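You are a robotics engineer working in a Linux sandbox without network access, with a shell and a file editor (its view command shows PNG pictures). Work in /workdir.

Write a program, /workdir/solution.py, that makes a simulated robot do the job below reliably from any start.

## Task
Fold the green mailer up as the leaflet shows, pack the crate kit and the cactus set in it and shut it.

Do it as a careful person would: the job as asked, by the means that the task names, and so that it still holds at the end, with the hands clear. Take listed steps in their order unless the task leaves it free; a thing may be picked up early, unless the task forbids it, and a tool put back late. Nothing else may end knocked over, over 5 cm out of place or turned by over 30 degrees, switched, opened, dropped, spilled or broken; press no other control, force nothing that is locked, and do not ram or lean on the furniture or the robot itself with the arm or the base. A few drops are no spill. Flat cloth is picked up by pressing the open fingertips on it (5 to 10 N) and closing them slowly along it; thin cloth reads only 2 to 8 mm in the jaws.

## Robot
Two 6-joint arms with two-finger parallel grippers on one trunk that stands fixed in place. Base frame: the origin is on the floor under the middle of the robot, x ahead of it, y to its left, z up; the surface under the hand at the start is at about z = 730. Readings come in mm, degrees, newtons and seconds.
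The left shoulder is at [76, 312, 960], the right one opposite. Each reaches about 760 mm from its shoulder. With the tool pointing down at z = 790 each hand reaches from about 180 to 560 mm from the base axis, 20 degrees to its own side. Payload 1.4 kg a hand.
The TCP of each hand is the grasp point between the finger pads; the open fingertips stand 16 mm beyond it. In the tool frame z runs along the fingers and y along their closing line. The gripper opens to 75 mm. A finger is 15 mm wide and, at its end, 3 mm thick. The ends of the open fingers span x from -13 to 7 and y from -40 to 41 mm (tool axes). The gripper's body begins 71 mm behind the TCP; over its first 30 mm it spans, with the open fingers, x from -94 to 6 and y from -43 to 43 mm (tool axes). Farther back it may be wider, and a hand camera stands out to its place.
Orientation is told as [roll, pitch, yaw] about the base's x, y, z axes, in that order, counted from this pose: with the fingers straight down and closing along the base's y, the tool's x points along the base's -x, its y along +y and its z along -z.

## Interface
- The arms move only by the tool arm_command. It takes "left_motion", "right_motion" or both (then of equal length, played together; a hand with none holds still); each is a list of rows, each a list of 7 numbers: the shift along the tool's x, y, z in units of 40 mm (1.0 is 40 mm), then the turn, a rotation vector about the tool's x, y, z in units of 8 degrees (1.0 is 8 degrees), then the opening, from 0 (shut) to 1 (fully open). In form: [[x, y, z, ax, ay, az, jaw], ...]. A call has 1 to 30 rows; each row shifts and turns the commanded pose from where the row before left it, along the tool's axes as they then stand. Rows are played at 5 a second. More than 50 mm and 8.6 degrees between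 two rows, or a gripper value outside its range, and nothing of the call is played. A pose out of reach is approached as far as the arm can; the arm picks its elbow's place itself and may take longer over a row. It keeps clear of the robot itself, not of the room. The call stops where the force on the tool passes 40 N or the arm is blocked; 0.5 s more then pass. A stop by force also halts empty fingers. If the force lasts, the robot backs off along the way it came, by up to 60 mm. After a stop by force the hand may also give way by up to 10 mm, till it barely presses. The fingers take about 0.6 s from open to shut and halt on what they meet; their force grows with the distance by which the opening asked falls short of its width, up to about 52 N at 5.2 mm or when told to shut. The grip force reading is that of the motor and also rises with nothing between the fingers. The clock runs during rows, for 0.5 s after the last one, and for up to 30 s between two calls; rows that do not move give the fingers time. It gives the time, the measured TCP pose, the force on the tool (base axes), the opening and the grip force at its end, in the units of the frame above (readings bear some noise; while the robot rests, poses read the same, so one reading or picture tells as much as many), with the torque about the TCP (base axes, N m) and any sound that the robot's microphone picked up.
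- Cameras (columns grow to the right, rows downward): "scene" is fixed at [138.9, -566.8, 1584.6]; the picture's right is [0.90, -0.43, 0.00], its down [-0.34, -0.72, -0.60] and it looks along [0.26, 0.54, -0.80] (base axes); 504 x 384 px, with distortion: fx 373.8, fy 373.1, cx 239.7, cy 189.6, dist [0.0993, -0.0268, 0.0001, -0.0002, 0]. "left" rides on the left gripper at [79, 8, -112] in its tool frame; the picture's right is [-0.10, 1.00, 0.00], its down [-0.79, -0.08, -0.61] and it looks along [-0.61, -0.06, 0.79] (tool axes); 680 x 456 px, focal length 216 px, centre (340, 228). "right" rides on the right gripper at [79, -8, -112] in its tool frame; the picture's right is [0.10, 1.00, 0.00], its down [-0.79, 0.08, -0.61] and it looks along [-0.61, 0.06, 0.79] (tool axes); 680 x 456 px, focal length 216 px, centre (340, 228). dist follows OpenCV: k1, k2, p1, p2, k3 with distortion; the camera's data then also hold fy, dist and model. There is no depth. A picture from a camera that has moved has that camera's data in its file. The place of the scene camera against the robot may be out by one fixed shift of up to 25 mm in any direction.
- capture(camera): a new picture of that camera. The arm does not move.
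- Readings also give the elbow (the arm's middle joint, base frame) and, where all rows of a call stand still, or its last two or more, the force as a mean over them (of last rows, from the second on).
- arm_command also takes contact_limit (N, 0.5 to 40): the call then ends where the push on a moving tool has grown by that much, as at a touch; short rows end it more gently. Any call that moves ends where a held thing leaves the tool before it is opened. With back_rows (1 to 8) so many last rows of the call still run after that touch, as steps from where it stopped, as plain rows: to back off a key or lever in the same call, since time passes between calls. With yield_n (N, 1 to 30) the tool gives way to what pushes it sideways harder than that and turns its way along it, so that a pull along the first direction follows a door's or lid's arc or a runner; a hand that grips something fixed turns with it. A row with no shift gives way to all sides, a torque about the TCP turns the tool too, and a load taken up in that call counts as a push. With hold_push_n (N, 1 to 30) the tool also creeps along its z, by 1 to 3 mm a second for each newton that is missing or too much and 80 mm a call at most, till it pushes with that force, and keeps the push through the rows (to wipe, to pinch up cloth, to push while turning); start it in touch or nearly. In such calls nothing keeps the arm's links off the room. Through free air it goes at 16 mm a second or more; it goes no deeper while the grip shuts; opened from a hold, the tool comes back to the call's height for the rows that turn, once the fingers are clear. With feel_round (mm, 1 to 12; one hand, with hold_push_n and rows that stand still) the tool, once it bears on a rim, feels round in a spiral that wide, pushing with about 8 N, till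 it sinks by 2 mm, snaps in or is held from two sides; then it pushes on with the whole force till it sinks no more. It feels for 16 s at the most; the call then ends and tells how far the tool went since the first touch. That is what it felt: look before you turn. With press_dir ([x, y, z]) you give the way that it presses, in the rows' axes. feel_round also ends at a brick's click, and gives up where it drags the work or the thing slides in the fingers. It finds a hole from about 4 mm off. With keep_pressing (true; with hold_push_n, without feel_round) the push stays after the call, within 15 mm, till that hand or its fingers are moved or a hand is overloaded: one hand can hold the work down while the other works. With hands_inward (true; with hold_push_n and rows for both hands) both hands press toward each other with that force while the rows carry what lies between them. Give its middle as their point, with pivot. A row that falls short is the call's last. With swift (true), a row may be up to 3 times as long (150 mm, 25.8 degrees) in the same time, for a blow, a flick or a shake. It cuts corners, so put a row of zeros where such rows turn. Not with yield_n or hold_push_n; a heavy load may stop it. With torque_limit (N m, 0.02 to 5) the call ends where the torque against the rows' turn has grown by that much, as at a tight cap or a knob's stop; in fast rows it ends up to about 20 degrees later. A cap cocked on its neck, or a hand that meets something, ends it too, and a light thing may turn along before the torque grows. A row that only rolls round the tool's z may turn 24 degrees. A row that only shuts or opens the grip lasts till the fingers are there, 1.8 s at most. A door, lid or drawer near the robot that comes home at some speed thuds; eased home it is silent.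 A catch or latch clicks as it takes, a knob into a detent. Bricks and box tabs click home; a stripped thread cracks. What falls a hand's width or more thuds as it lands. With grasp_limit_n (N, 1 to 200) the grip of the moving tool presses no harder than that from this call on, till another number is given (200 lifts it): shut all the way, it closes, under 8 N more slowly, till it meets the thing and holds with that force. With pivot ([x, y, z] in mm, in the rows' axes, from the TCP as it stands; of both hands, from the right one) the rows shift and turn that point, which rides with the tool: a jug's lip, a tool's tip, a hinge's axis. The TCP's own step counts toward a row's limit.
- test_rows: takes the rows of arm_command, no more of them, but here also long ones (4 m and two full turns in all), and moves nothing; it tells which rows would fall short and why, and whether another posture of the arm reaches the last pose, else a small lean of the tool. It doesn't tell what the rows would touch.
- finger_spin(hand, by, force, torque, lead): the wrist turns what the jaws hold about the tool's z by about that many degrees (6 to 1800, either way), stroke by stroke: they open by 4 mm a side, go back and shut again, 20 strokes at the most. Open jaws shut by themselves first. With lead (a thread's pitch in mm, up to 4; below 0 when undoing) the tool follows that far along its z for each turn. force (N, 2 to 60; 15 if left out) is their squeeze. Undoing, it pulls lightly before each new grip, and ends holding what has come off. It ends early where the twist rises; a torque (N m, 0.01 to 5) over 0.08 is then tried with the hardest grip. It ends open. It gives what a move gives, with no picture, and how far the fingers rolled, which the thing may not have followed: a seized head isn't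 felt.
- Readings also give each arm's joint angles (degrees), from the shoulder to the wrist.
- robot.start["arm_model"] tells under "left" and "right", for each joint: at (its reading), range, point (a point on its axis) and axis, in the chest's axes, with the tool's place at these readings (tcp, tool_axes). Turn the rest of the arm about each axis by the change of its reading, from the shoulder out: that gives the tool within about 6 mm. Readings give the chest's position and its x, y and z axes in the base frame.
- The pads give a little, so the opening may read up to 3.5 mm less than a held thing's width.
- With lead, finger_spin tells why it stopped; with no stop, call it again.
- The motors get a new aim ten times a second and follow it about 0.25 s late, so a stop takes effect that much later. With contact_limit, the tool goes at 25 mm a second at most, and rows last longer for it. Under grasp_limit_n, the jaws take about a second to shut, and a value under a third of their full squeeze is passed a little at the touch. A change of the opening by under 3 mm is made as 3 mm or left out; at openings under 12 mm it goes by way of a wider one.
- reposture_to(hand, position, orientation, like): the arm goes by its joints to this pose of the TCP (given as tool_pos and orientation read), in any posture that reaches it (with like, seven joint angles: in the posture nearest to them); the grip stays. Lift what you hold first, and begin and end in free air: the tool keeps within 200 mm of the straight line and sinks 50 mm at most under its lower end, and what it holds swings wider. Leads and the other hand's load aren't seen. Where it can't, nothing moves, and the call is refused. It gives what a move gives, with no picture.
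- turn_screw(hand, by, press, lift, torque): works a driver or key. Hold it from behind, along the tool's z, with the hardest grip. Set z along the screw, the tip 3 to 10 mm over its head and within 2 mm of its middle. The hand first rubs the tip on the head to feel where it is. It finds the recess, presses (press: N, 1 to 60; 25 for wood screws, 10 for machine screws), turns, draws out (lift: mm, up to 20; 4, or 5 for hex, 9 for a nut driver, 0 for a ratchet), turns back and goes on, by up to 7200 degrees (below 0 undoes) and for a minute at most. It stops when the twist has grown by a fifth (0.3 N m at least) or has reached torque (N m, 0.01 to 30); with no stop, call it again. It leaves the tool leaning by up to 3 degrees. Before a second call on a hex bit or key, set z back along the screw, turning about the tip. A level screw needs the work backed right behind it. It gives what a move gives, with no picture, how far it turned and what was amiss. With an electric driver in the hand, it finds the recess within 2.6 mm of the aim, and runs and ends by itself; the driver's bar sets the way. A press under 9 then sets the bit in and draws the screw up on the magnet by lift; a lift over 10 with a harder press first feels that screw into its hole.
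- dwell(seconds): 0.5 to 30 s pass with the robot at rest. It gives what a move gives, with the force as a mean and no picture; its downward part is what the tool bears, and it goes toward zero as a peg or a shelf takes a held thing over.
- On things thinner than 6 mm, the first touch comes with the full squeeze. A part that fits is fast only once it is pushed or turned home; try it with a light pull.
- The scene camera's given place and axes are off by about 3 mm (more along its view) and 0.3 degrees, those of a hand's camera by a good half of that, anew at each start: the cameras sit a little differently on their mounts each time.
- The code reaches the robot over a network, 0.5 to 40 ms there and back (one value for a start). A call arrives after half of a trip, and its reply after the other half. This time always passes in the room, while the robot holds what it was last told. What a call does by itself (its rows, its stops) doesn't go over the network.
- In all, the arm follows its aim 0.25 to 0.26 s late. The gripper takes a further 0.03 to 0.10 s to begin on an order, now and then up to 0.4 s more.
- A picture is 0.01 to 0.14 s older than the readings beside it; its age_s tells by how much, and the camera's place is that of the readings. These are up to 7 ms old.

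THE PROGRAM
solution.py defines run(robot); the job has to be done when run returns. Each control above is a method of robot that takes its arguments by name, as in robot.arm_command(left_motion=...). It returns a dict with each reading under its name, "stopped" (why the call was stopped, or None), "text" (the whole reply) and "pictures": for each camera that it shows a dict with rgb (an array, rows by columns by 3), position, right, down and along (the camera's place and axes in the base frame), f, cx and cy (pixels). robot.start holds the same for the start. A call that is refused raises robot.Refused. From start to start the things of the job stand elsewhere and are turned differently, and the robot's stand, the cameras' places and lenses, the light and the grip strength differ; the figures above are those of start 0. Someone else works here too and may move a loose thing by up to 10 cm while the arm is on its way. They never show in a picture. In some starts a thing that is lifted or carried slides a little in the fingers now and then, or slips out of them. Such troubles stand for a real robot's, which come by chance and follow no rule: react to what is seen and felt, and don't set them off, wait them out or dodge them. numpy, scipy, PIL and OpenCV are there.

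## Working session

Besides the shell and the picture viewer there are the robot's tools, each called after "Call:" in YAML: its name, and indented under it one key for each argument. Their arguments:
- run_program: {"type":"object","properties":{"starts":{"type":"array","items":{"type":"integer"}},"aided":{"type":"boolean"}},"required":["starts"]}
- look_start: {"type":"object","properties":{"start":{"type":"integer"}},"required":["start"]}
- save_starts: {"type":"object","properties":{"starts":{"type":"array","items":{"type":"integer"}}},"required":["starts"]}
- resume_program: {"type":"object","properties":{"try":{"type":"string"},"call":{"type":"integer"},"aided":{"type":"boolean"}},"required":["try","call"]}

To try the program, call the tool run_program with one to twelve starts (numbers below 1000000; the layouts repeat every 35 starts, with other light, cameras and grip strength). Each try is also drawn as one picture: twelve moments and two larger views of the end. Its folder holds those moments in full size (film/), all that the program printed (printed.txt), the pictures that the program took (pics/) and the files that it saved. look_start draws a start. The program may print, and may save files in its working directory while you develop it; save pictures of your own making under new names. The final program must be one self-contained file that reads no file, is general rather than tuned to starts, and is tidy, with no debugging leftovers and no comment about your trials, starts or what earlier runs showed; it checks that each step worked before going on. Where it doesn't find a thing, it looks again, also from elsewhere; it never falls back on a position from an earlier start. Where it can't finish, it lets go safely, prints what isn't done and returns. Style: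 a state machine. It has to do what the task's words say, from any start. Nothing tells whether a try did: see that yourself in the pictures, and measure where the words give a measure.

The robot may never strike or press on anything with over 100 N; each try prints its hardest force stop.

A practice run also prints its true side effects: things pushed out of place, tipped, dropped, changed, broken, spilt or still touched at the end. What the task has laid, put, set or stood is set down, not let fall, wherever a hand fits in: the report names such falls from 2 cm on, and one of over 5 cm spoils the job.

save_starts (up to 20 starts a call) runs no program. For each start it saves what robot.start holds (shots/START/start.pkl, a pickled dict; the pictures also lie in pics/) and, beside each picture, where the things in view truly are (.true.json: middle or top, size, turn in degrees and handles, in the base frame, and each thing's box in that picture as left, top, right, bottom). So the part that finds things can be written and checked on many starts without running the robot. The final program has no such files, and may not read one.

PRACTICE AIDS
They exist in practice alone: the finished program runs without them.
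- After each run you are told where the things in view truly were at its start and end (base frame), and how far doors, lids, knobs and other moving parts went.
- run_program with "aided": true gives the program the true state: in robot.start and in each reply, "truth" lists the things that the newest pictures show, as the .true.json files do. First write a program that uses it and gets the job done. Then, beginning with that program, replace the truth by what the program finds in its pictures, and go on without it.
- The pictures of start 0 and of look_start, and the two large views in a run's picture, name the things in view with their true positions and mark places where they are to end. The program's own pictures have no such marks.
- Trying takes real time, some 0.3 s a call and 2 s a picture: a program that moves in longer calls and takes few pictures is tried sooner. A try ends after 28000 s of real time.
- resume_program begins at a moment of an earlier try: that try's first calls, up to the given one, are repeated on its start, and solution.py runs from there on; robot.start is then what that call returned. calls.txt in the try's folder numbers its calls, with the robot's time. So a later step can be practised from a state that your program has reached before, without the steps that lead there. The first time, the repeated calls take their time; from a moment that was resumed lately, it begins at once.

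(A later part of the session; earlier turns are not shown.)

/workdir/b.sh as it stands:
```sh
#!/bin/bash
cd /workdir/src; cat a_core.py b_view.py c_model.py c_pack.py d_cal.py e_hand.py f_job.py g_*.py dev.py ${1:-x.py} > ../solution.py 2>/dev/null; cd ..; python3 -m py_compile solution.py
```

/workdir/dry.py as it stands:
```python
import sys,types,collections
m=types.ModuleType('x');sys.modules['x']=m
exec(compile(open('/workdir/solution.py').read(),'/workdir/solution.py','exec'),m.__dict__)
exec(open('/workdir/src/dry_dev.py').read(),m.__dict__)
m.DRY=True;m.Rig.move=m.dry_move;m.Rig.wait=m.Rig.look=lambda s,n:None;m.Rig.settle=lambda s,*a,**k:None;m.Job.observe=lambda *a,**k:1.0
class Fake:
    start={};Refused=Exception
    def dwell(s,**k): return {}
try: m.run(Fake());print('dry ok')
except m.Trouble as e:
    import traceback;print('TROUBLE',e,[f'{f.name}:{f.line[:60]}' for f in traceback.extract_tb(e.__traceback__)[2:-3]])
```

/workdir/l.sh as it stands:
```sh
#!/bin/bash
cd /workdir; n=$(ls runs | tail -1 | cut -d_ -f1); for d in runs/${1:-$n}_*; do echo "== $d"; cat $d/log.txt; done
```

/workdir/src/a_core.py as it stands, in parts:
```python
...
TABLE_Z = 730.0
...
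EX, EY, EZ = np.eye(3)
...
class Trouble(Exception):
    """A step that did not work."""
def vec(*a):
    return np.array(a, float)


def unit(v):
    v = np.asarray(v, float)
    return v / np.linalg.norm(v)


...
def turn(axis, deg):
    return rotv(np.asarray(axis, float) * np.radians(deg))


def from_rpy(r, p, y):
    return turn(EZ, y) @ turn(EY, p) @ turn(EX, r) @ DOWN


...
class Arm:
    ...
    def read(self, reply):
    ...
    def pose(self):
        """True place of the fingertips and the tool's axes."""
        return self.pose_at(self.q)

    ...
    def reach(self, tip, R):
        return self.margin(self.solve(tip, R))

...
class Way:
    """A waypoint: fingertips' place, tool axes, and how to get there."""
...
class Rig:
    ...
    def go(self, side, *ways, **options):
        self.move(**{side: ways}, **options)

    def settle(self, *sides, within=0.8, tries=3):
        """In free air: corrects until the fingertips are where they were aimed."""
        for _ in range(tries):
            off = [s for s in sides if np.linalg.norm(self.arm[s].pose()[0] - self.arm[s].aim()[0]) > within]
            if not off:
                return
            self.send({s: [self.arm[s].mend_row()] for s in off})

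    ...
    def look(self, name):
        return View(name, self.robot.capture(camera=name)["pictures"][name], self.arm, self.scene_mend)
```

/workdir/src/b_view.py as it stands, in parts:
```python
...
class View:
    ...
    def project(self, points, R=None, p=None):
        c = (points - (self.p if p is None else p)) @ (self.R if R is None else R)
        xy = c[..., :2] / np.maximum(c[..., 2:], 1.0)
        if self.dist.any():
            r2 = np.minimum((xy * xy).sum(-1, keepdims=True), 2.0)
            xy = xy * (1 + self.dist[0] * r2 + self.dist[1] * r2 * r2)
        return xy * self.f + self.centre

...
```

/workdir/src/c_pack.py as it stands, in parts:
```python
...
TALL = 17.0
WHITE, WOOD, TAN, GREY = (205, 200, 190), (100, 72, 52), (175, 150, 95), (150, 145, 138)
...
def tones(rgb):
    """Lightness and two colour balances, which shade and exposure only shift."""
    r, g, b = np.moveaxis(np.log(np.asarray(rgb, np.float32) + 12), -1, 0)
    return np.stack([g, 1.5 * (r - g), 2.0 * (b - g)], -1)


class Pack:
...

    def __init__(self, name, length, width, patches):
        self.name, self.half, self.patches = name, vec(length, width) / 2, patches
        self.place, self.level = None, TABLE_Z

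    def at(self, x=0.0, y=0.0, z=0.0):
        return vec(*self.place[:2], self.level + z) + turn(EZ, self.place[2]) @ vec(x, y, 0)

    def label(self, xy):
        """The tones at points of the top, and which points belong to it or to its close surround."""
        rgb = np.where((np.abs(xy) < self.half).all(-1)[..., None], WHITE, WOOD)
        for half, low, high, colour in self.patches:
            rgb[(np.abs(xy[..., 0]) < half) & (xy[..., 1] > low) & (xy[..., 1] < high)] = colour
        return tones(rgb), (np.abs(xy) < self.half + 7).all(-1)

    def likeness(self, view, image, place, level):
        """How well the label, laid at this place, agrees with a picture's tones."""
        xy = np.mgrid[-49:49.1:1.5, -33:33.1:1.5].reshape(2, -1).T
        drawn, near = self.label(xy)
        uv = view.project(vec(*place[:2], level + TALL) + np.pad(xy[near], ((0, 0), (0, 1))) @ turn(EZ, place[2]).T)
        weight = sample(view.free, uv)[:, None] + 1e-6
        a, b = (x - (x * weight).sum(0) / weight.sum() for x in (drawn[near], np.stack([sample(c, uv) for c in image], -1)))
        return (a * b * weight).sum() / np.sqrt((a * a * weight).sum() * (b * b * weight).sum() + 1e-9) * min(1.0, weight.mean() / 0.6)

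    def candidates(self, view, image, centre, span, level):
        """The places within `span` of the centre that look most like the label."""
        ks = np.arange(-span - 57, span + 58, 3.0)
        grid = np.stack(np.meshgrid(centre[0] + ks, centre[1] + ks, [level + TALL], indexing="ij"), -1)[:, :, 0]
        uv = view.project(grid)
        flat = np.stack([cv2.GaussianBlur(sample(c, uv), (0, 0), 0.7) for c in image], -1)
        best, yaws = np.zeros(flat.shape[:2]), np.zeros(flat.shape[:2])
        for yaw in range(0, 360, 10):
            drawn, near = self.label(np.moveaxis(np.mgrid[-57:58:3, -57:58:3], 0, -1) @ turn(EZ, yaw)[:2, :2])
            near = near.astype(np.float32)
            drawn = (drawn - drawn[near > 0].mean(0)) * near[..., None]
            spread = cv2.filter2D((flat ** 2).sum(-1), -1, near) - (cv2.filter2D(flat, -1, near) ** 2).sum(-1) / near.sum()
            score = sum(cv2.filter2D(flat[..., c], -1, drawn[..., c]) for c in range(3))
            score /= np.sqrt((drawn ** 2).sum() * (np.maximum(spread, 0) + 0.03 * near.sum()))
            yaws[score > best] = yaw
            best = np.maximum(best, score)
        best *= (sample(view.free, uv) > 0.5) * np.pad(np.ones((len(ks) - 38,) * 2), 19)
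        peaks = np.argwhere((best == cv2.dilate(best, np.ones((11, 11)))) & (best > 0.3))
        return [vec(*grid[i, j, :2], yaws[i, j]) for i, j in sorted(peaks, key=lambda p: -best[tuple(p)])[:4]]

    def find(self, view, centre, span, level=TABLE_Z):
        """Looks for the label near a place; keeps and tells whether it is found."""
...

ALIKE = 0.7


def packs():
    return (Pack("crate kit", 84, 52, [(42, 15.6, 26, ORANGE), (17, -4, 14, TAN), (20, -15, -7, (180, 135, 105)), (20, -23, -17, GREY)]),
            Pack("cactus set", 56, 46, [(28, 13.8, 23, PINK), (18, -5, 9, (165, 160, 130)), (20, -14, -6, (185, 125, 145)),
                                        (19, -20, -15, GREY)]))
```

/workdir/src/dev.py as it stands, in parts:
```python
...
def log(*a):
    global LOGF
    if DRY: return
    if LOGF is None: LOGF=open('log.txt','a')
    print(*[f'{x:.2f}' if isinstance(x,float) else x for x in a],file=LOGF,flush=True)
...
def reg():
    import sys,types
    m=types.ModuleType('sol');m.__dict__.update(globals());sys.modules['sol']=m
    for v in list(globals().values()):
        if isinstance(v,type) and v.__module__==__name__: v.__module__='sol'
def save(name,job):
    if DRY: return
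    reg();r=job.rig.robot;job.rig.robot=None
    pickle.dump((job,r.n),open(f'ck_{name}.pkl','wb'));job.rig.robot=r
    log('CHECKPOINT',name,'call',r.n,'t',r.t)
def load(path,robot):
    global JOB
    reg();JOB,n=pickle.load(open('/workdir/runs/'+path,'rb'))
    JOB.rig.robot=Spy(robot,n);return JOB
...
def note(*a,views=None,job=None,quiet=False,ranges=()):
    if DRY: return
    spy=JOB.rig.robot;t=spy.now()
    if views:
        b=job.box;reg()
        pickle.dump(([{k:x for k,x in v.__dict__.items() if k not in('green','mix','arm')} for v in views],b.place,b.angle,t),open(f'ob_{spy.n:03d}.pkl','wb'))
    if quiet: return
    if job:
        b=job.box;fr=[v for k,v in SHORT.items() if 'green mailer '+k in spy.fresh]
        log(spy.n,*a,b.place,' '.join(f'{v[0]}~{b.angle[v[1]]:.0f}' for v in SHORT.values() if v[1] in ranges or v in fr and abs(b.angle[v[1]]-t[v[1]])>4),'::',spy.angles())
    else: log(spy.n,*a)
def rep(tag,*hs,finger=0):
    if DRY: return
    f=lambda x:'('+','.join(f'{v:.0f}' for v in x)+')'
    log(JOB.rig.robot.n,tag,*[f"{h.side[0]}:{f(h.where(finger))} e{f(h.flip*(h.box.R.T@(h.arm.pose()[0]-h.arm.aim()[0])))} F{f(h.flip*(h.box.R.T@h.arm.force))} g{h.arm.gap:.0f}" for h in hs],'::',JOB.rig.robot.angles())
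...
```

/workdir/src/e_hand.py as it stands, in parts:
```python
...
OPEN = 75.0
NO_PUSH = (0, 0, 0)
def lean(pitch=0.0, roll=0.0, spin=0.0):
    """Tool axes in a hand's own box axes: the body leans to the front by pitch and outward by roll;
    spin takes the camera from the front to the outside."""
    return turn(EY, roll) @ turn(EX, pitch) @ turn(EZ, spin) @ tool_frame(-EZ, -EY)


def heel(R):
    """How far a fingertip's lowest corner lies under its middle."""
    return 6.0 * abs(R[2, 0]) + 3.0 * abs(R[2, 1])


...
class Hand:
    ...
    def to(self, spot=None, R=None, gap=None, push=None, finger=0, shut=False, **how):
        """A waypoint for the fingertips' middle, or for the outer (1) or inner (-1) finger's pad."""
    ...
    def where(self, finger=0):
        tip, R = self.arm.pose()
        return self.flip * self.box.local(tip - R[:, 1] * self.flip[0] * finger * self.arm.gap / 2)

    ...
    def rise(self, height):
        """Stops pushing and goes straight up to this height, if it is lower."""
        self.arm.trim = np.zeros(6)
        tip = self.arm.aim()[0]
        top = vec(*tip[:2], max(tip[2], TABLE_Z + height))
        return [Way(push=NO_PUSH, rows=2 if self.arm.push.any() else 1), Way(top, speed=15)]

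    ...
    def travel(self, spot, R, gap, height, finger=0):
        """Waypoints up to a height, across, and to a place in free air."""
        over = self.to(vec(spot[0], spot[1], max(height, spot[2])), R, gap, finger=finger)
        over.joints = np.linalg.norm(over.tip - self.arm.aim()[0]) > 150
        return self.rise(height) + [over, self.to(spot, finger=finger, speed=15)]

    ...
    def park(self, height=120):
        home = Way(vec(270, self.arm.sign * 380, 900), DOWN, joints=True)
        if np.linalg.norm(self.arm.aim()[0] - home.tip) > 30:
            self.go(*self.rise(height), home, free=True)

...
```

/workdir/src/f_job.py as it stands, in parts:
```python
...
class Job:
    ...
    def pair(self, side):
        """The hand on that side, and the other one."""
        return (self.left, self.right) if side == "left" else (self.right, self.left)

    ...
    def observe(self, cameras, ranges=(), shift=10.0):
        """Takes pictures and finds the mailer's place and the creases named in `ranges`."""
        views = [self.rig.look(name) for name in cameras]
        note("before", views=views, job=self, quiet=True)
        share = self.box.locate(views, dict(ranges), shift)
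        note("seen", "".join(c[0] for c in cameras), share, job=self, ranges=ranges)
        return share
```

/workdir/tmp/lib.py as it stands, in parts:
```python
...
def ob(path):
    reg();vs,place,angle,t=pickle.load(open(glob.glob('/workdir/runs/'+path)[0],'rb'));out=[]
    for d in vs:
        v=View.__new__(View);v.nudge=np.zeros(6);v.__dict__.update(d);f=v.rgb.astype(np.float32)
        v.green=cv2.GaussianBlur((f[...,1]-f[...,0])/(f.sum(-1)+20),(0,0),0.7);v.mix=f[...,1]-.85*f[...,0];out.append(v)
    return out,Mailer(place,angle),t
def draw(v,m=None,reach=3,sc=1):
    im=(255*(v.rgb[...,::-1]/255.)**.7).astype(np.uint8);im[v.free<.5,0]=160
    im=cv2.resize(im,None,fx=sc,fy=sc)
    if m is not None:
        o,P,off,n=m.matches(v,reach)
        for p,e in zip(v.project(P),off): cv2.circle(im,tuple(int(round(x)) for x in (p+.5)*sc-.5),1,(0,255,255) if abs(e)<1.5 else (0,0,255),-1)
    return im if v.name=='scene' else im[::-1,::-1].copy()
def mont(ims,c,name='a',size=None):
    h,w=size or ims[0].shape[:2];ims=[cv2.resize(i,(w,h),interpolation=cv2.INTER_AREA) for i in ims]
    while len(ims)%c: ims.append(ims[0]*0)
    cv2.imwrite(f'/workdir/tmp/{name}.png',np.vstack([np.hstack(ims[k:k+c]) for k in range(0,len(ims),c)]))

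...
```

View /workdir/tmp/a.png

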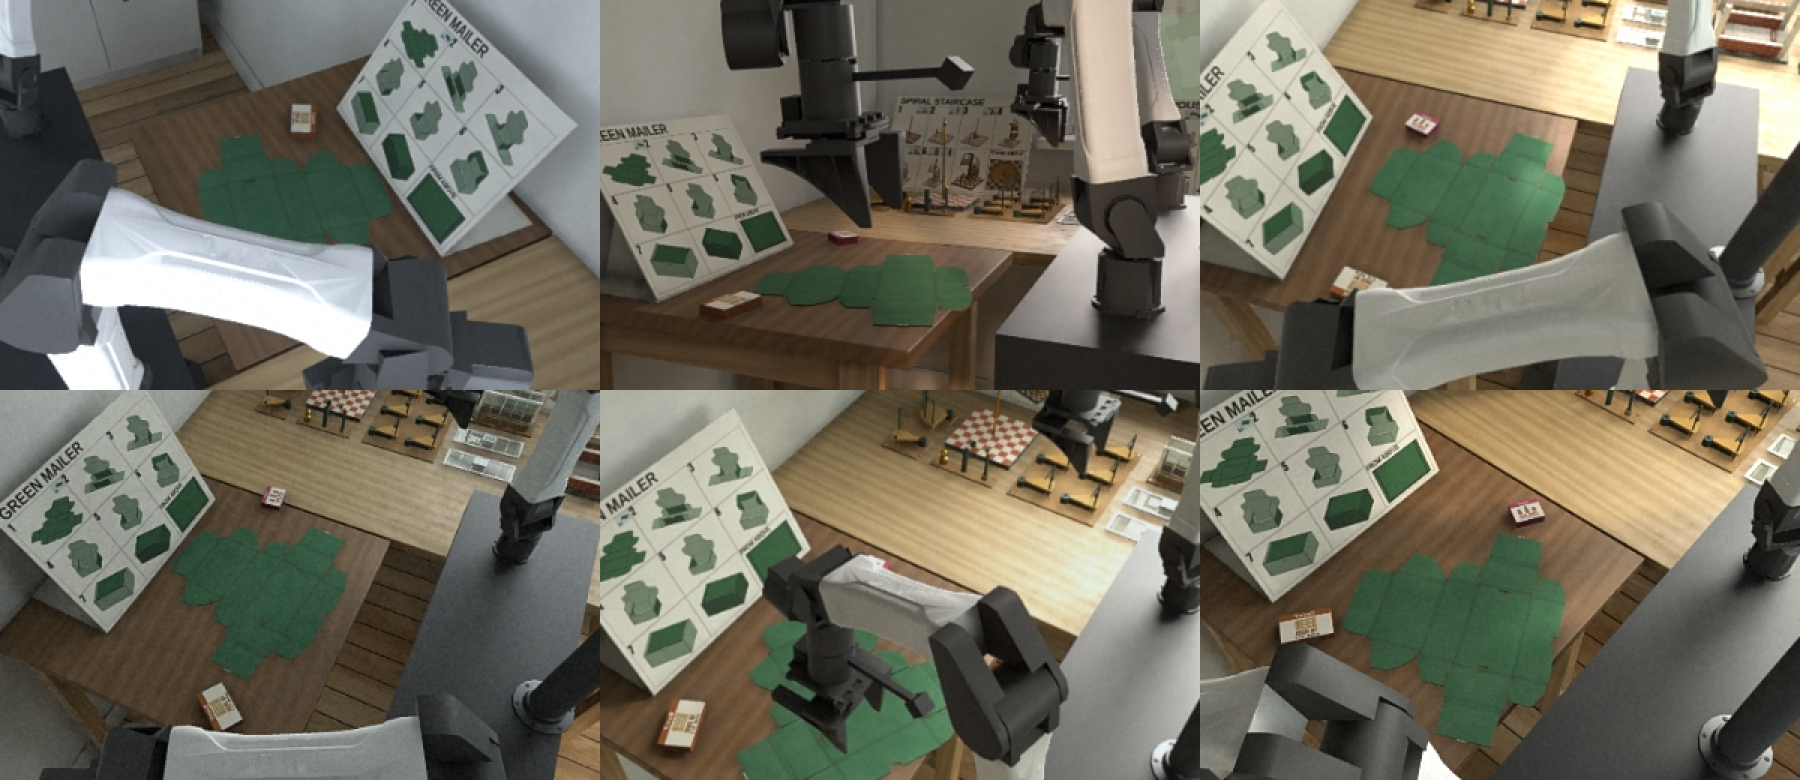

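```bash
cd /workdir && python3 - <<'E'
p='src/c_pack.py';s=open(p).read()
s=s.replace('''    def label(self, xy):
        """The tones at points of the top, and which points belong to it or to its close surround."""
        rgb = np.where((np.abs(xy) < self.half).all(-1)[..., None], WHITE, WOOD)
        for half, low, high, colour in self.patches:
            rgb[(np.abs(xy[..., 0]) < half) & (xy[..., 1] > low) & (xy[..., 1] < high)] = colour
        return tones(rgb), (np.abs(xy) < self.half + 7).all(-1)
''','''    def label(self, xy, slant, level):
        """The tones seen at points of the top's plane along rays of this slant, and which points count."""
        top, *sides = ((np.abs(xy + k * TALL * slant) < self.half).all(-1) for k in (0, 0.3, 0.6, 0.95))
        side = np.any(sides, axis=0)
        rgb = np.where(top[..., None], WHITE, np.where(side[..., None], 0.6 * vec(*self.patches[0][3]), WOOD))
        for half, low, high, colour in self.patches:
            rgb[(np.abs(xy[..., 0]) < half) & (xy[..., 1] > low) & (xy[..., 1] < high)] = colour
        near = (np.abs(xy) < self.half + 7).all(-1)
        return tones(rgb), near if level == TABLE_Z else near & (top | side)
''')
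s=s.replace('''        drawn, near = self.label(xy)
        uv = view.project(vec(*place[:2], level + TALL) + np.pad(xy[near], ((0, 0), (0, 1))) @ turn(EZ, place[2]).T)
''','''        middle, R = vec(*place[:2], level + TALL), turn(EZ, place[2])
        ray = (middle - view.p) @ R
        drawn, near = self.label(xy, ray[:2] / -ray[2], level)
        uv = view.project(middle + np.pad(xy[near], ((0, 0), (0, 1))) @ R.T)
''')
s=s.replace("@ turn(EZ, yaw)[:2, :2])\n","@ turn(EZ, yaw)[:2, :2], np.zeros(2), level)\n")
open(p,'w').write(s)
E
cat > src/g_5.py <<'E'

    def spot(self, pack, hand, centre, span, level=TABLE_Z):
        """Tells whether the hand's camera shows the pack near a place."""
        view = self.rig.look(hand.side)
        found = pack.find(view, centre, span, level)
        note("pack", pack.name[:4], np.round(pack.scores[:2], 2).tolist(), pack.place, self.rig.robot.truth.get(pack.name, {}).get("centre"), self.rig.robot.truth.get(pack.name, {}).get("yaw"), views=[view], job=None)
        return found

    def seek(self, pack):
        """Searches the table from both sides for a pack; gives the hand on its side."""
        for x, pitch in ((450, -18), (330, -5)):
            for hand in self.pair(pack.side):
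                s = hand.arm.sign
                hand.go(*hand.rise(120), Way(vec(x, 230 * s, 900), from_rpy(0, pitch, 0), jaw=1, joints=True), free=True)
                found = self.spot(pack, hand, (x + 80, 170 * s), 240)
                pack.side = hand.side if not found else "left" if pack.place[1] > self.box.place[1] else "right"
                if not found or pack.side != hand.side:
                    hand.park()
                if found:
                    return self.pair(pack.side)[0]
        raise Trouble("the %s is not in sight" % pack.name)

    def grip_for(self, pack, hand):
        """The tool axes with which the hand best takes the pack by two sides, or None."""
        tool = hand.flip[:, None] * lean(0, PACK_ROLL, 90) * vec(1, hand.flip[0], 1)
        tools = [turn(EZ, pack.place[2] + yaw) @ tool for yaw in range(0, 360, 180 if pack.half[0] > 30 else 90)]
        margins = [min(hand.arm.reach(pack.at(z=z), R) for z in (5, 90)) for R in tools]
        return tools[np.argmax(margins)] if max(margins) > 10 else None

    def pull_near(self, pack, hand):
        """Drags a pack toward the hand's shoulder, under the fingertips."""
        first = pack.at(z=TALL)
        way = vec(400, 240 * hand.arm.sign, first[2]) - first
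        last = first + way * min(1.0, 130 / np.linalg.norm(way))
        bearing = np.degrees(np.arctan2(*(first - hand.arm.points[0])[1::-1]))
        tools = [R for R in (from_rpy(0, -pitch, bearing) for pitch in range(10, 71, 5)) if hand.arm.reach(first + 45 * EZ, R) > 8]
        if not tools:
            raise Trouble("the %s lies out of reach" % pack.name)
        R, press = tools[0], 6.0
        up = heel(R) * EZ
        hand.go(*hand.rise(70), Way(first + 45 * EZ, R, jaw=0.4, joints=True), Way(first + up, speed=8), Way(push=(0, 0, -press), rows=3),
                Way(last + up, push=(*unit(way)[:2] * 0.35 * press, -press), speed=10), Way(rows=2))
        rep("pulled", hand)
        here = np.r_[hand.arm.pose()[0][:2], (last + up)[2]]
        hand.go(Way(here, push=NO_PUSH, rows=3), Way(here + 80 * EZ, jaw=1, speed=15), free=True)
        pack.place[:2] = here[:2]
        return self.spot(pack, hand, here, 90)

    def take(self, pack):
        """Picks a pack up from the table; gives the hand that holds it."""
        hand, seen = self.seek(pack), True
        for _ in range(8):
            hand = hand if seen else self.seek(pack)
            R, expected = self.grip_for(pack, hand), pack.at()
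            if R is None:
                seen = self.pull_near(pack, hand)
                continue
            hand.go(*hand.rise(90), Way(pack.at(z=90), R, jaw=1, joints=True), Way(pack.at(z=50), speed=15), free=True)
            seen = self.spot(pack, hand, expected, 60)
            R = self.grip_for(pack, hand)
            if not seen or R is None or np.linalg.norm(pack.at() - expected) > 25:
                continue
            width = 2 * pack.half[int(abs(R[:, 1] @ (pack.at(1) - pack.at())) < 0.7)]
            hand.go(Way(pack.at(z=28), R, speed=8), free=True)
            self.rig.settle(hand.side, within=1.5)
            hand.go(Way(pack.at(z=4), R, speed=6), Way(jaw=0, rows=7), grasp_limit_n=25)
            rep("gripped", hand)
            if abs(hand.arm.gap - width) < 5:
                hand.go(Way(pack.at(z=90), speed=10), free=True)
                if abs(hand.arm.gap - width) < 5:
                    return hand
            hand.go(Way(jaw=1, rows=3), *hand.rise(90))
            seen = False
        raise Trouble("the %s cannot be picked up" % pack.name)

    def stow(self, pack, level):
        """Sets a pack down in the middle of the box, this high over the table."""
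        hand = self.take(pack)
        R, width = lean(5, PACK_ROLL, 90), hand.arm.gap
        hand.go(*hand.travel(vec(120, -25, 110), R, None, 110), free=True)
        self.observe([hand.side], {"back": (75, 95)})
        hand.go(hand.to(vec(0, -4, 85), speed=15), free=True)
        self.rig.settle(hand.side, within=1.5)
        rep("over", hand)
        hand.go(hand.to(vec(0, 0, level + 30), speed=8), hand.to(vec(0, 0, level + 4), speed=5), hand.to(push=(0, 0, -3), rows=2))
        rep("down", hand)
        hand.go(hand.to(gap=width + 9, push=NO_PUSH, rows=4), hand.to(vec(12, -4, 70), speed=10), hand.to(vec(30, -12, 100), gap=OPEN, speed=12),
                grasp_limit_n=200, free=True)
        found = self.spot(pack, hand, self.box.at(0, 0, 0), 45, TABLE_Z + level)
        hand.park()
        return found
E
python3 - <<'E'
p='/workdir/src/c_pack.py';s=open(p).read()
s=s.replace("def __init__(self, name, length, width, patches):\n        self.name, self.half, self.patches = name,","def __init__(self, name, side, length, width, patches):\n        self.name, self.side, self.half, self.patches = name, side,")
s=s.replace('"crate kit", 84','"crate kit", "left", 84').replace('"cactus set", 56','"cactus set", "right", 56')
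s=s.replace("ALIKE = 0.7\n","ALIKE = 0.7\nPACK_ROLL = 15.0\n")
open(p,'w').write(s)
p='/workdir/src/dev.py';s=open(p).read()
s=s.replace("b=job.box;reg()","b=JOB.box;reg()")
open(p,'w').write(s)
E
cat > src/x.py <<'E'
@guard
def run(robot):
    j=load('055_start0/ck_sides.pkl',robot)
    crate,cactus=packs()
    log(j.stow(crate,3)); log(j.stow(cactus,20))
    save('packed',j)
E
cat src/dry_dev.py d.sh
```

```text
def hand_spheres(gap,sg):
    o=[]
    for t in np.linspace(0,1,6):
        for s in(-1,1):
            for k in(0,.5,1): o.append([-(78*t-2)*k*(t>0),s*(gap/2*(1-t)+(10+gap*.25)*t+2),12-78*t,4+7*t])
    for a in np.linspace(-79,-9,4):
        for b in np.linspace(-28,28,4): o.append([a,b,-86,16])
    for z in np.linspace(-110,-150,3): o.append([-44,0,z,33])
    for t in np.linspace(0,1,8): o.append([82*t-44*(1-t),8*sg*t,-116*t-125*(1-t),8 if t<1 else 16])
    return np.array(o)
def bodies(a,q,j):
    t=np.linspace(0,1,7)[:,None];cap=lambda a,b,r:np.c_[a+(b-a)*t,np.full(7,r)]
    p,R,Q,A=a.chain(q);rad=unit(Q[4]-Q[5]-A[5]*((Q[4]-Q[5])@A[5]));ax=A[4]*np.sign(A[4]@rad);T=lambda *v:p+R@vec(*v)
    P=np.vstack([cap(Q[2],Q[3],38),cap(Q[3],Q[3],55),cap(Q[4]-ax*24,Q[4]+ax*21,38),cap(Q[5]-R[:,2]*6,Q[5]-R[:,2]*40,35),cap(T(-44,0,-100),T(-44,0,-130),35),cap(T(-57,0,-86),T(-20,0,-86),41),cap(T(-44,0,-140),T(85,8*a.sign,-125),20)])
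    p,R=a.fk(q+a.cal[:6]);h=hand_spheres(j*75,a.sign);return P,np.c_[h[:,:3]@R.T+p,h[:,3]]
GRID=np.mgrid[-208:209:6,-104:254:6].reshape(2,-1).T+.1
GR={n:np.c_[GRID[p.holds(GRID)],np.full(p.holds(GRID).sum(),1.5)] for n,p in PANELS.items()}
def cloud(box):
    f=box.frames();return np.vstack([GR[n]@f[n][0].T+f[n][1] for n in PANELS]),sum([[n]*len(GR[n]) for n in PANELS],[])
def clear(rig,cl):
    B=[bodies(a,a.q,a.jaw) for a in rig.arm.values()];P=[b[0] for b in B];S=[b[1] for b in B]
    D=lambda X:np.linalg.norm(X[0][:,None,:3]-X[1][None,:,:3],axis=2)-X[0][:,3:]-X[1][:,3]
    d=D(P);d[28:,28:]=99
    X=np.vstack([s[12:] for s in S]+[p[:28] for p in P]);e=np.linalg.norm(X[:,None,:3]-cl[0],axis=2)-X[:,3:]
    k=np.unravel_index(e.argmin(),e.shape);Y=np.vstack(S+[p[14:] for p in P])
    plank=(np.linalg.norm(np.maximum(np.c_[Y[:,0]-150,np.abs(Y[:,2]-835)-15],0),axis=1)-Y[:,3]).min()
    return [d.min(),D(S).min(),min((s[36:,2]-s[36:,3]).min() for s in S)-730,min(a.margin(a.q) for a in rig.arm.values()),plank,e.min()],cl[1][k[1]]+'/'+('L','R','arm','arm')[k[0]//(len(S[0])-12)]+str(k[0]%(len(S[0])-12)+12)
def dry_move(self,left=(),right=(),free=False,**o):
    import traceback
    plans={s:self.plan(self.arm[s],w) for s,w in zip(HANDS,(left,right)) if w};m=[];nm=[];cl=cloud(JOB.box)
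    for k in range(max(len(p) for p in plans.values())):
        for s,p in plans.items():
            if k<len(p): a=self.arm[s];a.row(*p[k]);a.q=a.q_aim;a.gap=max(2,a.jaw*75 or JOB.__dict__[s].gap)
        c,n=clear(self,cl);m.append(c);nm.append(n)
    m=np.array(m);n=nm[m[:,5].argmin()];m=m.min(0)
    bad=[f'{k} {x:.0f}' for k,x,l in zip(('arms','hands','table','joint','plank',n),m,(25,10,5,4,10,3)) if x<l]
    if bad: print('  tight',bad,[f'{f.name}:{f.line[:40]}' for f in traceback.extract_stack()[1:-1] if f.name not in('go','move','run')][-2:])
#!/bin/bash
cd /workdir; ./b.sh; python3 dry.py | python3 -c "
import sys,re
best={}
for l in sys.stdin:
    if 'tight' in l:
        a,b=l.split('] [',1)
        for k,v in re.findall(r\"'([^']*?) (-?\d+)'\",a):
            k=re.sub(r'\d+$','',k)
            if k not in best or int(v)<best[k][0]: best[k]=(int(v),b.strip()[:90])
    else: print(l.strip()[:300])
for k,v in best.items(): print(k,*v)
"
```

```bash
cd /workdir && ./b.sh && echo ok
```

```text
ok
```

Call:
resume_program:
  try: "055_start0"
  call: 263
  aided: true

```text
start 0: the program ran to its end; ended at 683 s after 34 calls; force stops 0; side effects: none; picture: runs/056_start0/film.png
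truly, at the start (base frame, mm): green mailer middle [398.0, 28.0, 731.0], turned -102.0 degrees; crate kit middle [585.0, 206.0, 738.0], turned -118.0 degrees; green mailer inside top [402.0, 27.0, 733.0], turned -102.0 degrees; cactus set middle [526.0, -179.0, 738.0], turned -158.0 degrees; stair tread middle [271.0, -570.0, 772.0], turned -180.0 degrees; stair tread middle [368.0, -570.0, 772.0], turned -180.0 degrees; newel post middle [470.0, -542.0, 769.0], turned 180.0 degrees; glazed roof panel middle [118.0, -560.0, 738.0], turned 180.0 degrees; stair tread middle [271.0, -662.0, 772.0], turned -180.0 degrees; stair tread middle [368.0, -662.0, 772.0], turned -180.0 degrees; pole sleeve middle [520.0, -542.0, 763.0], turned 180.0 degrees; green mailer left inner wall middle [434.0, 200.0, 731.0], turned to -0.0 degrees (shut 90.0, open 0.0); tiled stair base middle [520.0, -675.0, 839.0], turned 180.0 degrees; green mailer right inner wall middle [363.0, -145.0, 731.0], turned to -0.0 degrees (shut 90.0, open 0.0); green mailer left wall top middle [428.0, 169.0, 731.0], turned to -0.0 degrees (shut 90.0, open 0.0); green mailer right wall top middle [369.0, -114.0, 731.0], turned to -0.0 degrees (shut 90.0, open 0.0)
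truly, at the end (base frame, mm): green mailer middle [418.0, -180.0, 731.0], turned -54.0 degrees; crate kit middle [479.0, -68.0, 738.0], turned 91.0 degrees; green mailer inside top [421.0, -178.0, 733.0], turned -54.0 degrees; cactus set middle [526.0, -179.0, 738.0], turned -158.0 degrees; stair tread middle [271.0, -570.0, 772.0], turned -180.0 degrees; green mailer front wall middle [378.0, -209.0, 760.0], turned to 89.4 degrees (shut 90.0, open 0.0); stair tread middle [368.0, -570.0, 772.0], turned -180.0 degrees; green mailer right front ear middle [442.0, -262.0, 759.0], turned to 89.4 degrees (shut 90.0, open 0.0); green mailer right wall top middle [465.0, -246.0, 790.0], turned to 84.0 degrees (shut 90.0, open 0.0); glazed roof panel middle [118.0, -560.0, 738.0], turned 180.0 degrees; green mailer right inner wall middle [462.0, -243.0, 762.0], turned to 95.2 degrees (shut 90.0, open 0.0); green mailer right outer wall middle [467.0, -248.0, 761.0], turned to 89.5 degrees (shut 90.0, open 0.0); green mailer tuck flap middle [452.0, -156.0, 908.0], turned to -1.2 degrees (shut 90.0, open 0.0); newel post middle [470.0, -542.0, 769.0], turned 180.0 degrees; green mailer right lid wing middle [508.0, -230.0, 836.0], turned to 3.8 degrees (shut 90.0, open 0.0); green mailer lid middle [455.0, -154.0, 836.0], turned to 1.4 degrees (shut 90.0, open 0.0)
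truly, parts that move: green mailer left inner wall turns from 90 (shut) to 0 (open) degrees: -0 at the start, -0 to 113.5 on the way, 97.2 at the end; green mailer right inner wall turns from 90 (shut) to 0 (open) degrees: -0 at the start, -0 to 113.6 on the way, 95.2 at the end; green mailer left wall top turns from 90 (shut) to 0 (open) degrees: -0 at the start, -0 to 99 on the way, 82 at the end; green mailer right wall top turns from 90 (shut) to 0 (open) degrees: -0 at the start, -0 to 98.2 on the way, 84 at the end; green mailer right outer wall turns from 90 (shut) to 0 (open) degrees: 0.4 at the start, 0.4 to 90.1 on the way, 89.5 at the end; green mailer tuck flap turns from 90 (shut) to 0 (open) degrees: 0.8 at the start, -4.3 to 1.1 on the way, -1.2 at the end; green mailer lid turns from 90 (shut) to 0 (open) degrees: 1 at the start, -4.6 to 3.1 on the way, 1.4 at the end; green mailer left lid wing turns from 90 (shut) to 0 (open) degrees: -1 at the start, -1 to 1.5 on the way, 1.3 at the end
```

```bash
cd /workdir && ./l.sh
```

```text
== runs/056_start0
265 pack crat [0.81, 0.75] [575.7 223.2 243.5] [585.0, 206.0, 738.0] -118.00
267 pack crat [0.84, 0.48] [574.4 275.3 241.6] [583.0, 267.0, 738.0] -120.00
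269 pack crat [0.83, 0.49] [572.7 291.  241.4] [583.0, 275.0, 738.0] -120.00
274 gripped l:(285,171,5) e(-0,4,1) F(-1,-0,1) g50 :: B=90 Lfe=89 Lbe=89 Lo=90 Lt=82 Li=97 |421,-15,-88
277 seen l 0.33 [423.2  -3.8 -86.7] B~87 Lt~90 Li~90 Rt~90 :: F=89 Rt=84 Rw=4 |378,-44,-60
281 over l:(-9,1,100) e(-8,5,14) F(9,-3,17) g50 :: lid=3 tuck=-4 |401,-148,-57
282 down l:(-51,42,90) e(-49,43,83) F(8,-3,23) g50 :: lid=-5 |418,-179,-57
284 pack crat [0.81, 0.32] [480.3 -52.2  93.7] [479.0, -68.0, 738.0] 91.00
True
287 pack cact [0.49, 0.29] None [526.0, -179.0, 738.0] -158.00
290 pack cact [0.65, 0.4] None [526.0, -179.0, 738.0] -158.00
293 pack cact [0.37, 0.31] None [526.0, -179.0, 738.0] -158.00
296 pack cact [0.41, 0.41] None [526.0, -179.0, 738.0] -158.00
EXC Trouble('the cactus set is not in sight') ['stow:hand = self.take(pack)', 'take:hand, seen = self.seek(pack), True', 'seek:raise Trouble("the %s is not in sight" % pack.name']
```

View /workdir/runs/056_start0/film.png

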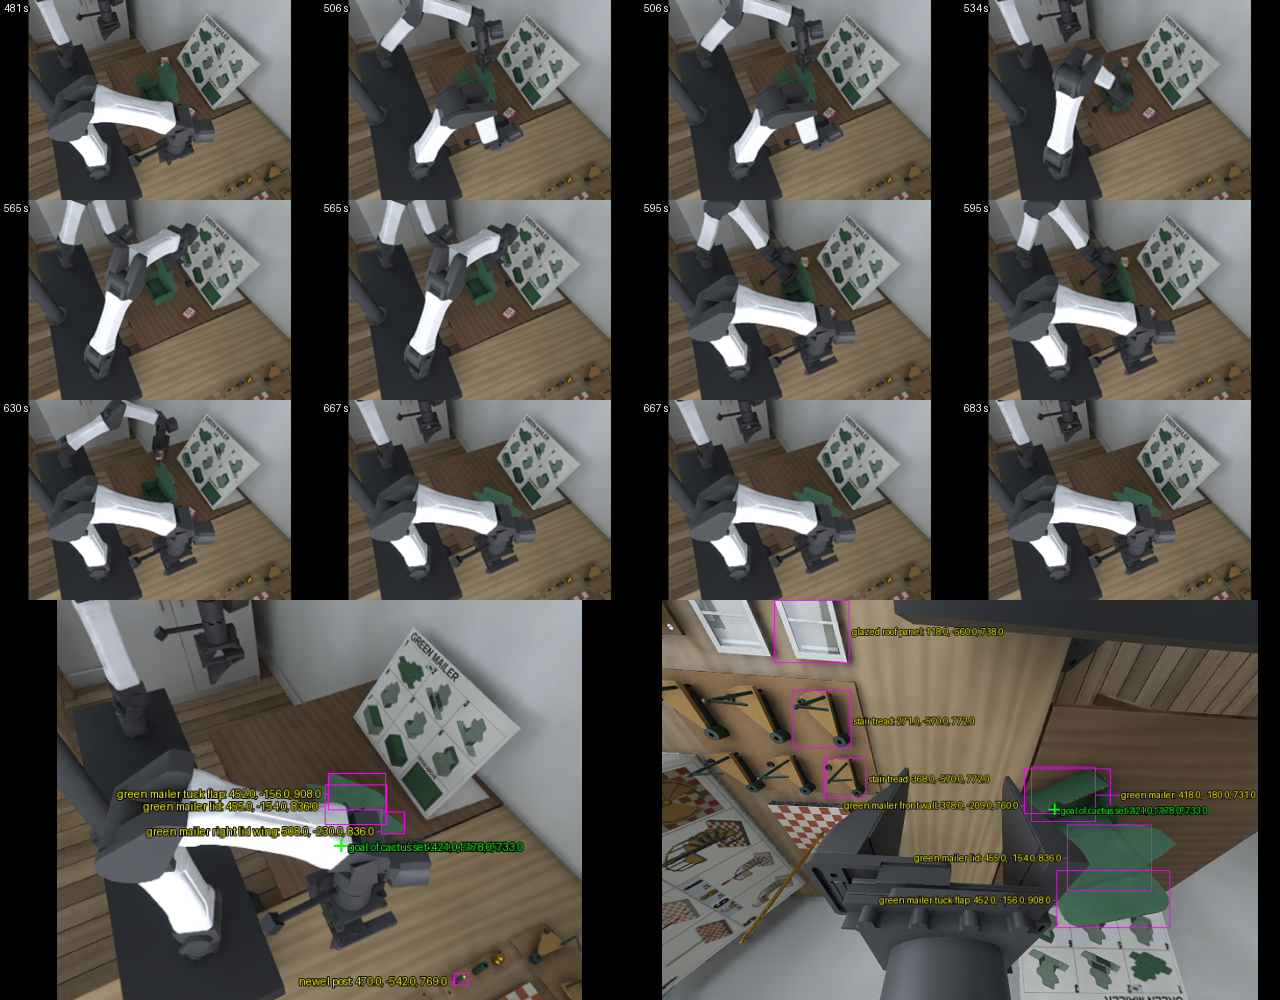

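```bash
cd /workdir && cat crop.py; ls runs/056_start0/pics | head -30
```

```text
#!/usr/bin/env python3
"""crop.py RUN indices (0=first, -1=last).. : zoomed scene crops (or hand pictures) -> tmp/a.png"""
import sys,glob,cv2,numpy as np,os,json
run=sorted(glob.glob('/workdir/runs/'+sys.argv[1]+'*'))[-1];ims=[]
for n in sys.argv[2:]:
    f=sorted(glob.glob(run+'/pics/*.png'),key=lambda f:int(os.path.basename(f).split('_')[0]))[int(n)];im=cv2.imread(f)
    if 'scene' in f:
        c=json.load(open(f[:-3]+'json'));d=np.array([390,0,790])-c['position'];z=d@c['along']
        x,y=int(c['cx']+c['f']*(d@c['right'])/z),int(c['cy']+c['f']*(d@c['down'])/z);k=int(c['f']/z*210)
        im=cv2.resize(cv2.getRectSubPix(im,(2*k,2*k),(x,y)),(400,400),interpolation=cv2.INTER_CUBIC)
    else: im=cv2.resize(im[::-1,::-1],(596,400),interpolation=cv2.INTER_AREA)
    im=(255*(im/255.)**.7).astype(np.uint8);cv2.putText(im,n,(5,18),0,0.6,(0,255,255),2);ims.append(im)
cv2.imwrite('/workdir/tmp/a.png',np.hstack(ims))
314_right.json
314_right.png
316_left.json
316_left.png
318_left.json
318_left.png
320_left.json
320_left.png
329_left.json
329_left.png
336_left.json
336_left.png
339_right.json
339_right.png
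343_left.json
343_left.png
346_left.json
346_left.png
349_right.json
349_right.png
```

```bash
cd /workdir && cat > tmp/t8.py <<'E'
exec(open('/workdir/tmp/lib.py').read())
ims=[]
for n in (265,269,287,290):
    vs,m,t=ob(f'056*/ob_{n}.pkl');ims.append(draw(vs[0]))
mont(ims,2,size=(304,453))
E
python3 tmp/t8.py
```

```text
(no output)
```

View /workdir/tmp/a.png

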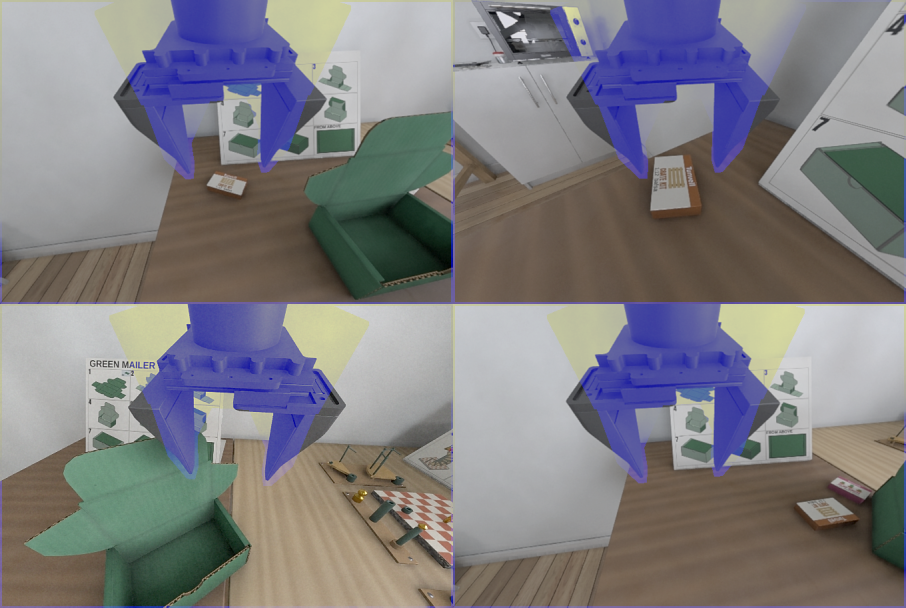

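```bash
cd /workdir && python3 - <<'E'
p='src/g_5.py';s=open(p).read()
s=s.replace('''        hand.go(*hand.travel(vec(120, -25, 110), R, None, 110), free=True)
''','''        hand.go(hand.to(vec(250, -20, 95), R, joints=True), hand.to(vec(130, -30, 100), speed=20), free=True)
''')
open(p,'w').write(s)
E
./b.sh
```

```text
(no output)
```

Call:
resume_program:
  try: "055_start0"
  call: 263
  aided: true

```text
start 0: the program ran to its end; ended at 696 s after 36 calls; force stops 0; side effects: none; picture: runs/057_start0/film.png
truly, at the start (base frame, mm): green mailer middle [398.0, 28.0, 731.0], turned -102.0 degrees; crate kit middle [585.0, 206.0, 738.0], turned -118.0 degrees; green mailer inside top [402.0, 27.0, 733.0], turned -102.0 degrees; cactus set middle [526.0, -179.0, 738.0], turned -158.0 degrees; stair tread middle [271.0, -570.0, 772.0], turned -180.0 degrees; stair tread middle [368.0, -570.0, 772.0], turned -180.0 degrees; newel post middle [470.0, -542.0, 769.0], turned 180.0 degrees; glazed roof panel middle [118.0, -560.0, 738.0], turned 180.0 degrees; stair tread middle [271.0, -662.0, 772.0], turned -180.0 degrees; stair tread middle [368.0, -662.0, 772.0], turned -180.0 degrees; pole sleeve middle [520.0, -542.0, 763.0], turned 180.0 degrees; green mailer left inner wall middle [434.0, 200.0, 731.0], turned to -0.0 degrees (shut 90.0, open 0.0); tiled stair base middle [520.0, -675.0, 839.0], turned 180.0 degrees; green mailer right inner wall middle [363.0, -145.0, 731.0], turned to -0.0 degrees (shut 90.0, open 0.0); green mailer left wall top middle [428.0, 169.0, 731.0], turned to -0.0 degrees (shut 90.0, open 0.0); green mailer right wall top middle [369.0, -114.0, 731.0], turned to -0.0 degrees (shut 90.0, open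 0.0)
truly, at the end (base frame, mm): green mailer middle [419.0, -4.0, 731.0], turned -89.0 degrees; crate kit middle [432.0, -12.0, 741.0], turned 93.0 degrees; green mailer inside top [423.0, -4.0, 733.0], turned -89.0 degrees; cactus set middle [418.0, -4.0, 758.0], turned -93.0 degrees; stair tread middle [271.0, -570.0, 772.0], turned -180.0 degrees; stair tread middle [368.0, -570.0, 772.0], turned -180.0 degrees; glazed roof panel middle [118.0, -560.0, 738.0], turned 180.0 degrees; newel post middle [470.0, -542.0, 769.0], turned 180.0 degrees; stair tread middle [271.0, -662.0, 772.0], turned -180.0 degrees; stair tread middle [368.0, -662.0, 772.0], turned -180.0 degrees; pole sleeve middle [520.0, -542.0, 763.0], turned 180.0 degrees; green mailer left lid wing middle [468.0, 90.0, 836.0], turned to -0.9 degrees (shut 90.0, open 0.0); green mailer left wall top middle [417.0, 76.0, 790.0], turned to 82.1 degrees (shut 90.0, open 0.0); green mailer left outer wall middle [417.0, 80.0, 761.0], turned to 89.6 degrees (shut 90.0, open 0.0); green mailer right wall top middle [420.0, -84.0, 790.0], turned to 84.0 degrees (shut 90.0, open 0.0); green mailer left inner wall middle [417.0, 72.0, 762.0], turned to 97.1 degrees (shut 90.0, open 0.0)
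truly, parts that move: green mailer left inner wall turns from 90 (shut) to 0 (open) degrees: -0 at the start, -0 to 97.2 on the way, 97.1 at the end; green mailer right inner wall turns from 90 (shut) to 0 (open) degrees: -0 at the start, -0 to 95.2 on the way, 95.2 at the end; green mailer left wall top turns from 90 (shut) to 0 (open) degrees: -0 at the start, -0 to 82.1 on the way, 82.1 at the end; green mailer right wall top turns from 90 (shut) to 0 (open) degrees: -0 at the start, -0 to 84 on the way, 84 at the end; green mailer left lid wing turns from 90 (shut) to 0 (open) degrees: -0.9 at the start, -0.9 to -0.9 on the way, -0.9 at the end; green mailer right lid wing turns from 90 (shut) to 0 (open) degrees: 3.9 at the start, 3.9 to 3.9 on the way, 3.9 at the end; green mailer left outer wall turns from 90 (shut) to 0 (open) degrees: 89.6 at the start, 89.5 to 89.6 on the way, 89.6 at the end; green mailer tuck flap turns from 90 (shut) to 0 (open) degrees: 0.6 at the start, -0 to 0.6 on the way, -0 at the end
```

```bash
cd /workdir && ./l.sh
```

```text
== runs/057_start0
265 pack crat [0.78, 0.75] [566.1 228.   63.5] [585.0, 206.0, 738.0] -118.00
267 pack crat [0.84, 0.51] [572.8 275.9 241.5] [583.0, 267.0, 738.0] -120.00
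269 pack crat [0.83, 0.48] [572.1 289.8 241.3] [583.0, 275.0, 738.0] -120.00
274 gripped l:(286,168,4) e(2,2,0) F(-0,-1,2) g50 :: B=90 Lo=90 Lt=82 Li=97 |421,-15,-88
277 seen l 0.48 [423.2  -3.8 -86.7] B~87 lid~4 Lt~90 Li~90 Rt~90 Ri~90 :: F=89 Rfe=89 Ro=90 Rt=84 Ri=95 |421,-15,-88
280 over l:(-1,-5,84) e(0,1,-0) F(-2,1,0) g50 :: Rw=4 |421,-15,-88
281 down l:(-9,8,17) e(-8,8,9) F(1,-2,2) g50 :: lid=-2 |421,-15,-89 tilt 3
283 pack crat [0.67] [572.1 289.8 241.3] [432.0, -12.0, 741.0] 93.00
False
286 pack cact [0.83, 0.57] [ 525.5 -168.2  203.8] [526.0, -179.0, 738.0] -158.00
288 pack cact [0.82, 0.48] [ 529.3 -166.1  203.8] [526.0, -179.0, 738.0] -158.00
291 gripped r:(167,96,3) e(-1,-0,-1) F(0,-0,1) g45 :: Lbe=89 Rbe=89 |419,-4,-89
294 seen r 0.53 [419.5   7.3 -88.2] B~86 lid~4 Lt~90 Li~90 Rt~90 Ri~90 ::  |419,-4,-89
295 over r:(1,-4,86) e(1,-0,1) F(2,-3,-1) g45 ::  |419,-4,-89
296 down r:(1,-2,26) e(3,-1,2) F(1,-1,4) g45 :: Lfe=89 |419,-4,-89
298 pack cact [0.86, 0.52] [418.7   6.9 269.2] [418.0, -4.0, 758.0] -93.00
True
CHECKPOINT packed call 299 t 695.60
```

```bash
cd /workdir && cat > src/x.py <<'E'
@guard
def run(robot):
    j=load('055_start0/ck_sides.pkl',robot)
    crate,cactus=packs()
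    hand=j.take(crate);o=j.right
    R, width = lean(2, PACK_ROLL, 90), hand.arm.gap
    hand.go(hand.to(vec(250, -20, 95), R, joints=True), hand.to(vec(130, -30, 100), speed=20), free=True)
    j.observe([hand.side], {"back": (75, 95)})
    o.go(*o.travel(vec(190,0,50),lean(0,62,90),OPEN,90))
    hand.go(hand.to(vec(0, -2, 85), speed=15), free=True)
    j.rig.settle(hand.side, within=1.5)
    save('over',j)
    for w in (50,30,20,12,7):
        hand.go(hand.to(vec(0, 0, w), speed=6));j.rig.look('right');rep(w,hand)
E
./b.sh
```

```text
(no output)
```

Call:
resume_program:
  try: "055_start0"
  call: 263
  aided: true

```text
start 0: the program ran to its end; ended at 659 s after 29 calls; force stops 0; side effects: order kit is still touched; mailer lid is still touched; mailer flap is still touched; picture: runs/058_start0/film.png
truly, at the start (base frame, mm): green mailer middle [398.0, 28.0, 731.0], turned -102.0 degrees; crate kit middle [585.0, 206.0, 738.0], turned -118.0 degrees; green mailer inside top [402.0, 27.0, 733.0], turned -102.0 degrees; cactus set middle [526.0, -179.0, 738.0], turned -158.0 degrees; stair tread middle [271.0, -570.0, 772.0], turned -180.0 degrees; stair tread middle [368.0, -570.0, 772.0], turned -180.0 degrees; newel post middle [470.0, -542.0, 769.0], turned 180.0 degrees; glazed roof panel middle [118.0, -560.0, 738.0], turned 180.0 degrees; stair tread middle [271.0, -662.0, 772.0], turned -180.0 degrees; stair tread middle [368.0, -662.0, 772.0], turned -180.0 degrees; pole sleeve middle [520.0, -542.0, 763.0], turned 180.0 degrees; green mailer left inner wall middle [434.0, 200.0, 731.0], turned to -0.0 degrees (shut 90.0, open 0.0); tiled stair base middle [520.0, -675.0, 839.0], turned 180.0 degrees; green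 mailer right inner wall middle [363.0, -145.0, 731.0], turned to -0.0 degrees (shut 90.0, open 0.0); green mailer left wall top middle [428.0, 169.0, 731.0], turned to -0.0 degrees (shut 90.0, open 0.0); green mailer right wall top middle [369.0, -114.0, 731.0], turned to -0.0 degrees (shut 90.0, open 0.0)
truly, at the end (base frame, mm): green mailer middle [424.0, -14.0, 734.0], turned -90.0 degrees; crate kit middle [436.0, -23.0, 748.0], turned 92.0 degrees; cactus set middle [526.0, -179.0, 738.0], turned -158.0 degrees; green mailer back wall middle [474.0, -14.0, 760.0], turned to 88.8 degrees (shut 90.0, open 0.0); green mailer front wall middle [376.0, -14.0, 766.0], turned to 89.4 degrees (shut 90.0, open 0.0); green mailer right inner wall middle [426.0, -90.0, 765.0], turned to 95.2 degrees (shut 90.0, open 0.0); green mailer right outer wall middle [426.0, -98.0, 763.0], turned to 89.5 degrees (shut 90.0, open 0.0); green mailer right wall top middle [427.0, -94.0, 793.0], turned to 84.0 degrees (shut 90.0, open 0.0); green mailer left inner wall middle [425.0, 62.0, 765.0], turned to 97.1 degrees (shut 90.0, open 0.0); green mailer right front ear middle [398.0, -94.0, 763.0], turned to 89.4 degrees (shut 90.0, open 0.0); green mailer lid middle [483.0, -14.0, 836.0], turned to -3.5 degrees (shut 90.0, open 0.0); green mailer left outer wall middle [425.0, 69.0, 763.0], turned to 89.6 degrees (shut 90.0, open 0.0); green mailer left wall top middle [427.0, 66.0, 793.0], turned to 82.1 degrees (shut 90.0, open 0.0); green mailer right lid wing middle [482.0, -107.0, 836.0], turned to 3.9 degrees (shut 90.0, open 0.0); green mailer left lid wing middle [483.0, 79.0, 836.0], turned to -0.9 degrees (shut 90.0, open 0.0); green mailer tuck flap middle [493.0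, -14.0, 907.0], turned to 0.8 degrees (shut 90.0, open 0.0)
truly, parts that move: green mailer left inner wall turns from 90 (shut) to 0 (open) degrees: -0 at the start, -0 to 97.2 on the way, 97.1 at the end; green mailer right inner wall turns from 90 (shut) to 0 (open) degrees: -0 at the start, -0 to 95.2 on the way, 95.2 at the end; green mailer left wall top turns from 90 (shut) to 0 (open) degrees: -0 at the start, -0 to 82.1 on the way, 82.1 at the end; green mailer right wall top turns from 90 (shut) to 0 (open) degrees: -0 at the start, -0 to 84 on the way, 84 at the end; green mailer left lid wing turns from 90 (shut) to 0 (open) degrees: -0.9 at the start, -0.9 to -0.9 on the way, -0.9 at the end; green mailer right lid wing turns from 90 (shut) to 0 (open) degrees: 3.9 at the start, 3.9 to 3.9 on the way, 3.9 at the end; green mailer left outer wall turns from 90 (shut) to 0 (open) degrees: 89.6 at the start, 89.6 to 89.6 on the way, 89.6 at the end; green mailer tuck flap turns from 90 (shut) to 0 (open) degrees: 0.6 at the start, 0.6 to 0.8 on the way, 0.8 at the end
```

```bash
cd /workdir && ./l.sh | tail -8; ./crop.py 058 -4 -1
```

```text
277 seen l 0.46 [423.2  -3.8 -86.7] B~87 lid~4 Lt~90 Li~90 Rt~90 Ri~90 :: F=89 Rfe=89 Ro=90 Rt=84 Ri=95 |421,-15,-88
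CHECKPOINT over call 282 t 653.10
284 50 l:(-3,-0,53) e(-1,1,2) F(0,0,1) g50 :: Rw=4 |421,-15,-88 tilt 1
286 30 l:(-1,1,33) e(-1,1,3) F(0,-1,1) g50 ::  |421,-15,-88 tilt 2
288 20 l:(-5,5,27) e(-5,5,7) F(0,-1,1) g50 ::  |423,-14,-90 tilt 3
   # 289 ['the left forearm leant on something, up to 4 N']
290 12 l:(-8,9,23) e(-8,9,11) F(2,-2,2) g50 ::  |423,-14,-90 tilt 5
292 7 l:(-9,10,19) e(-9,10,12) F(1,-3,4) g50 :: lid=-4 |424,-14,-90 tilt 3
```

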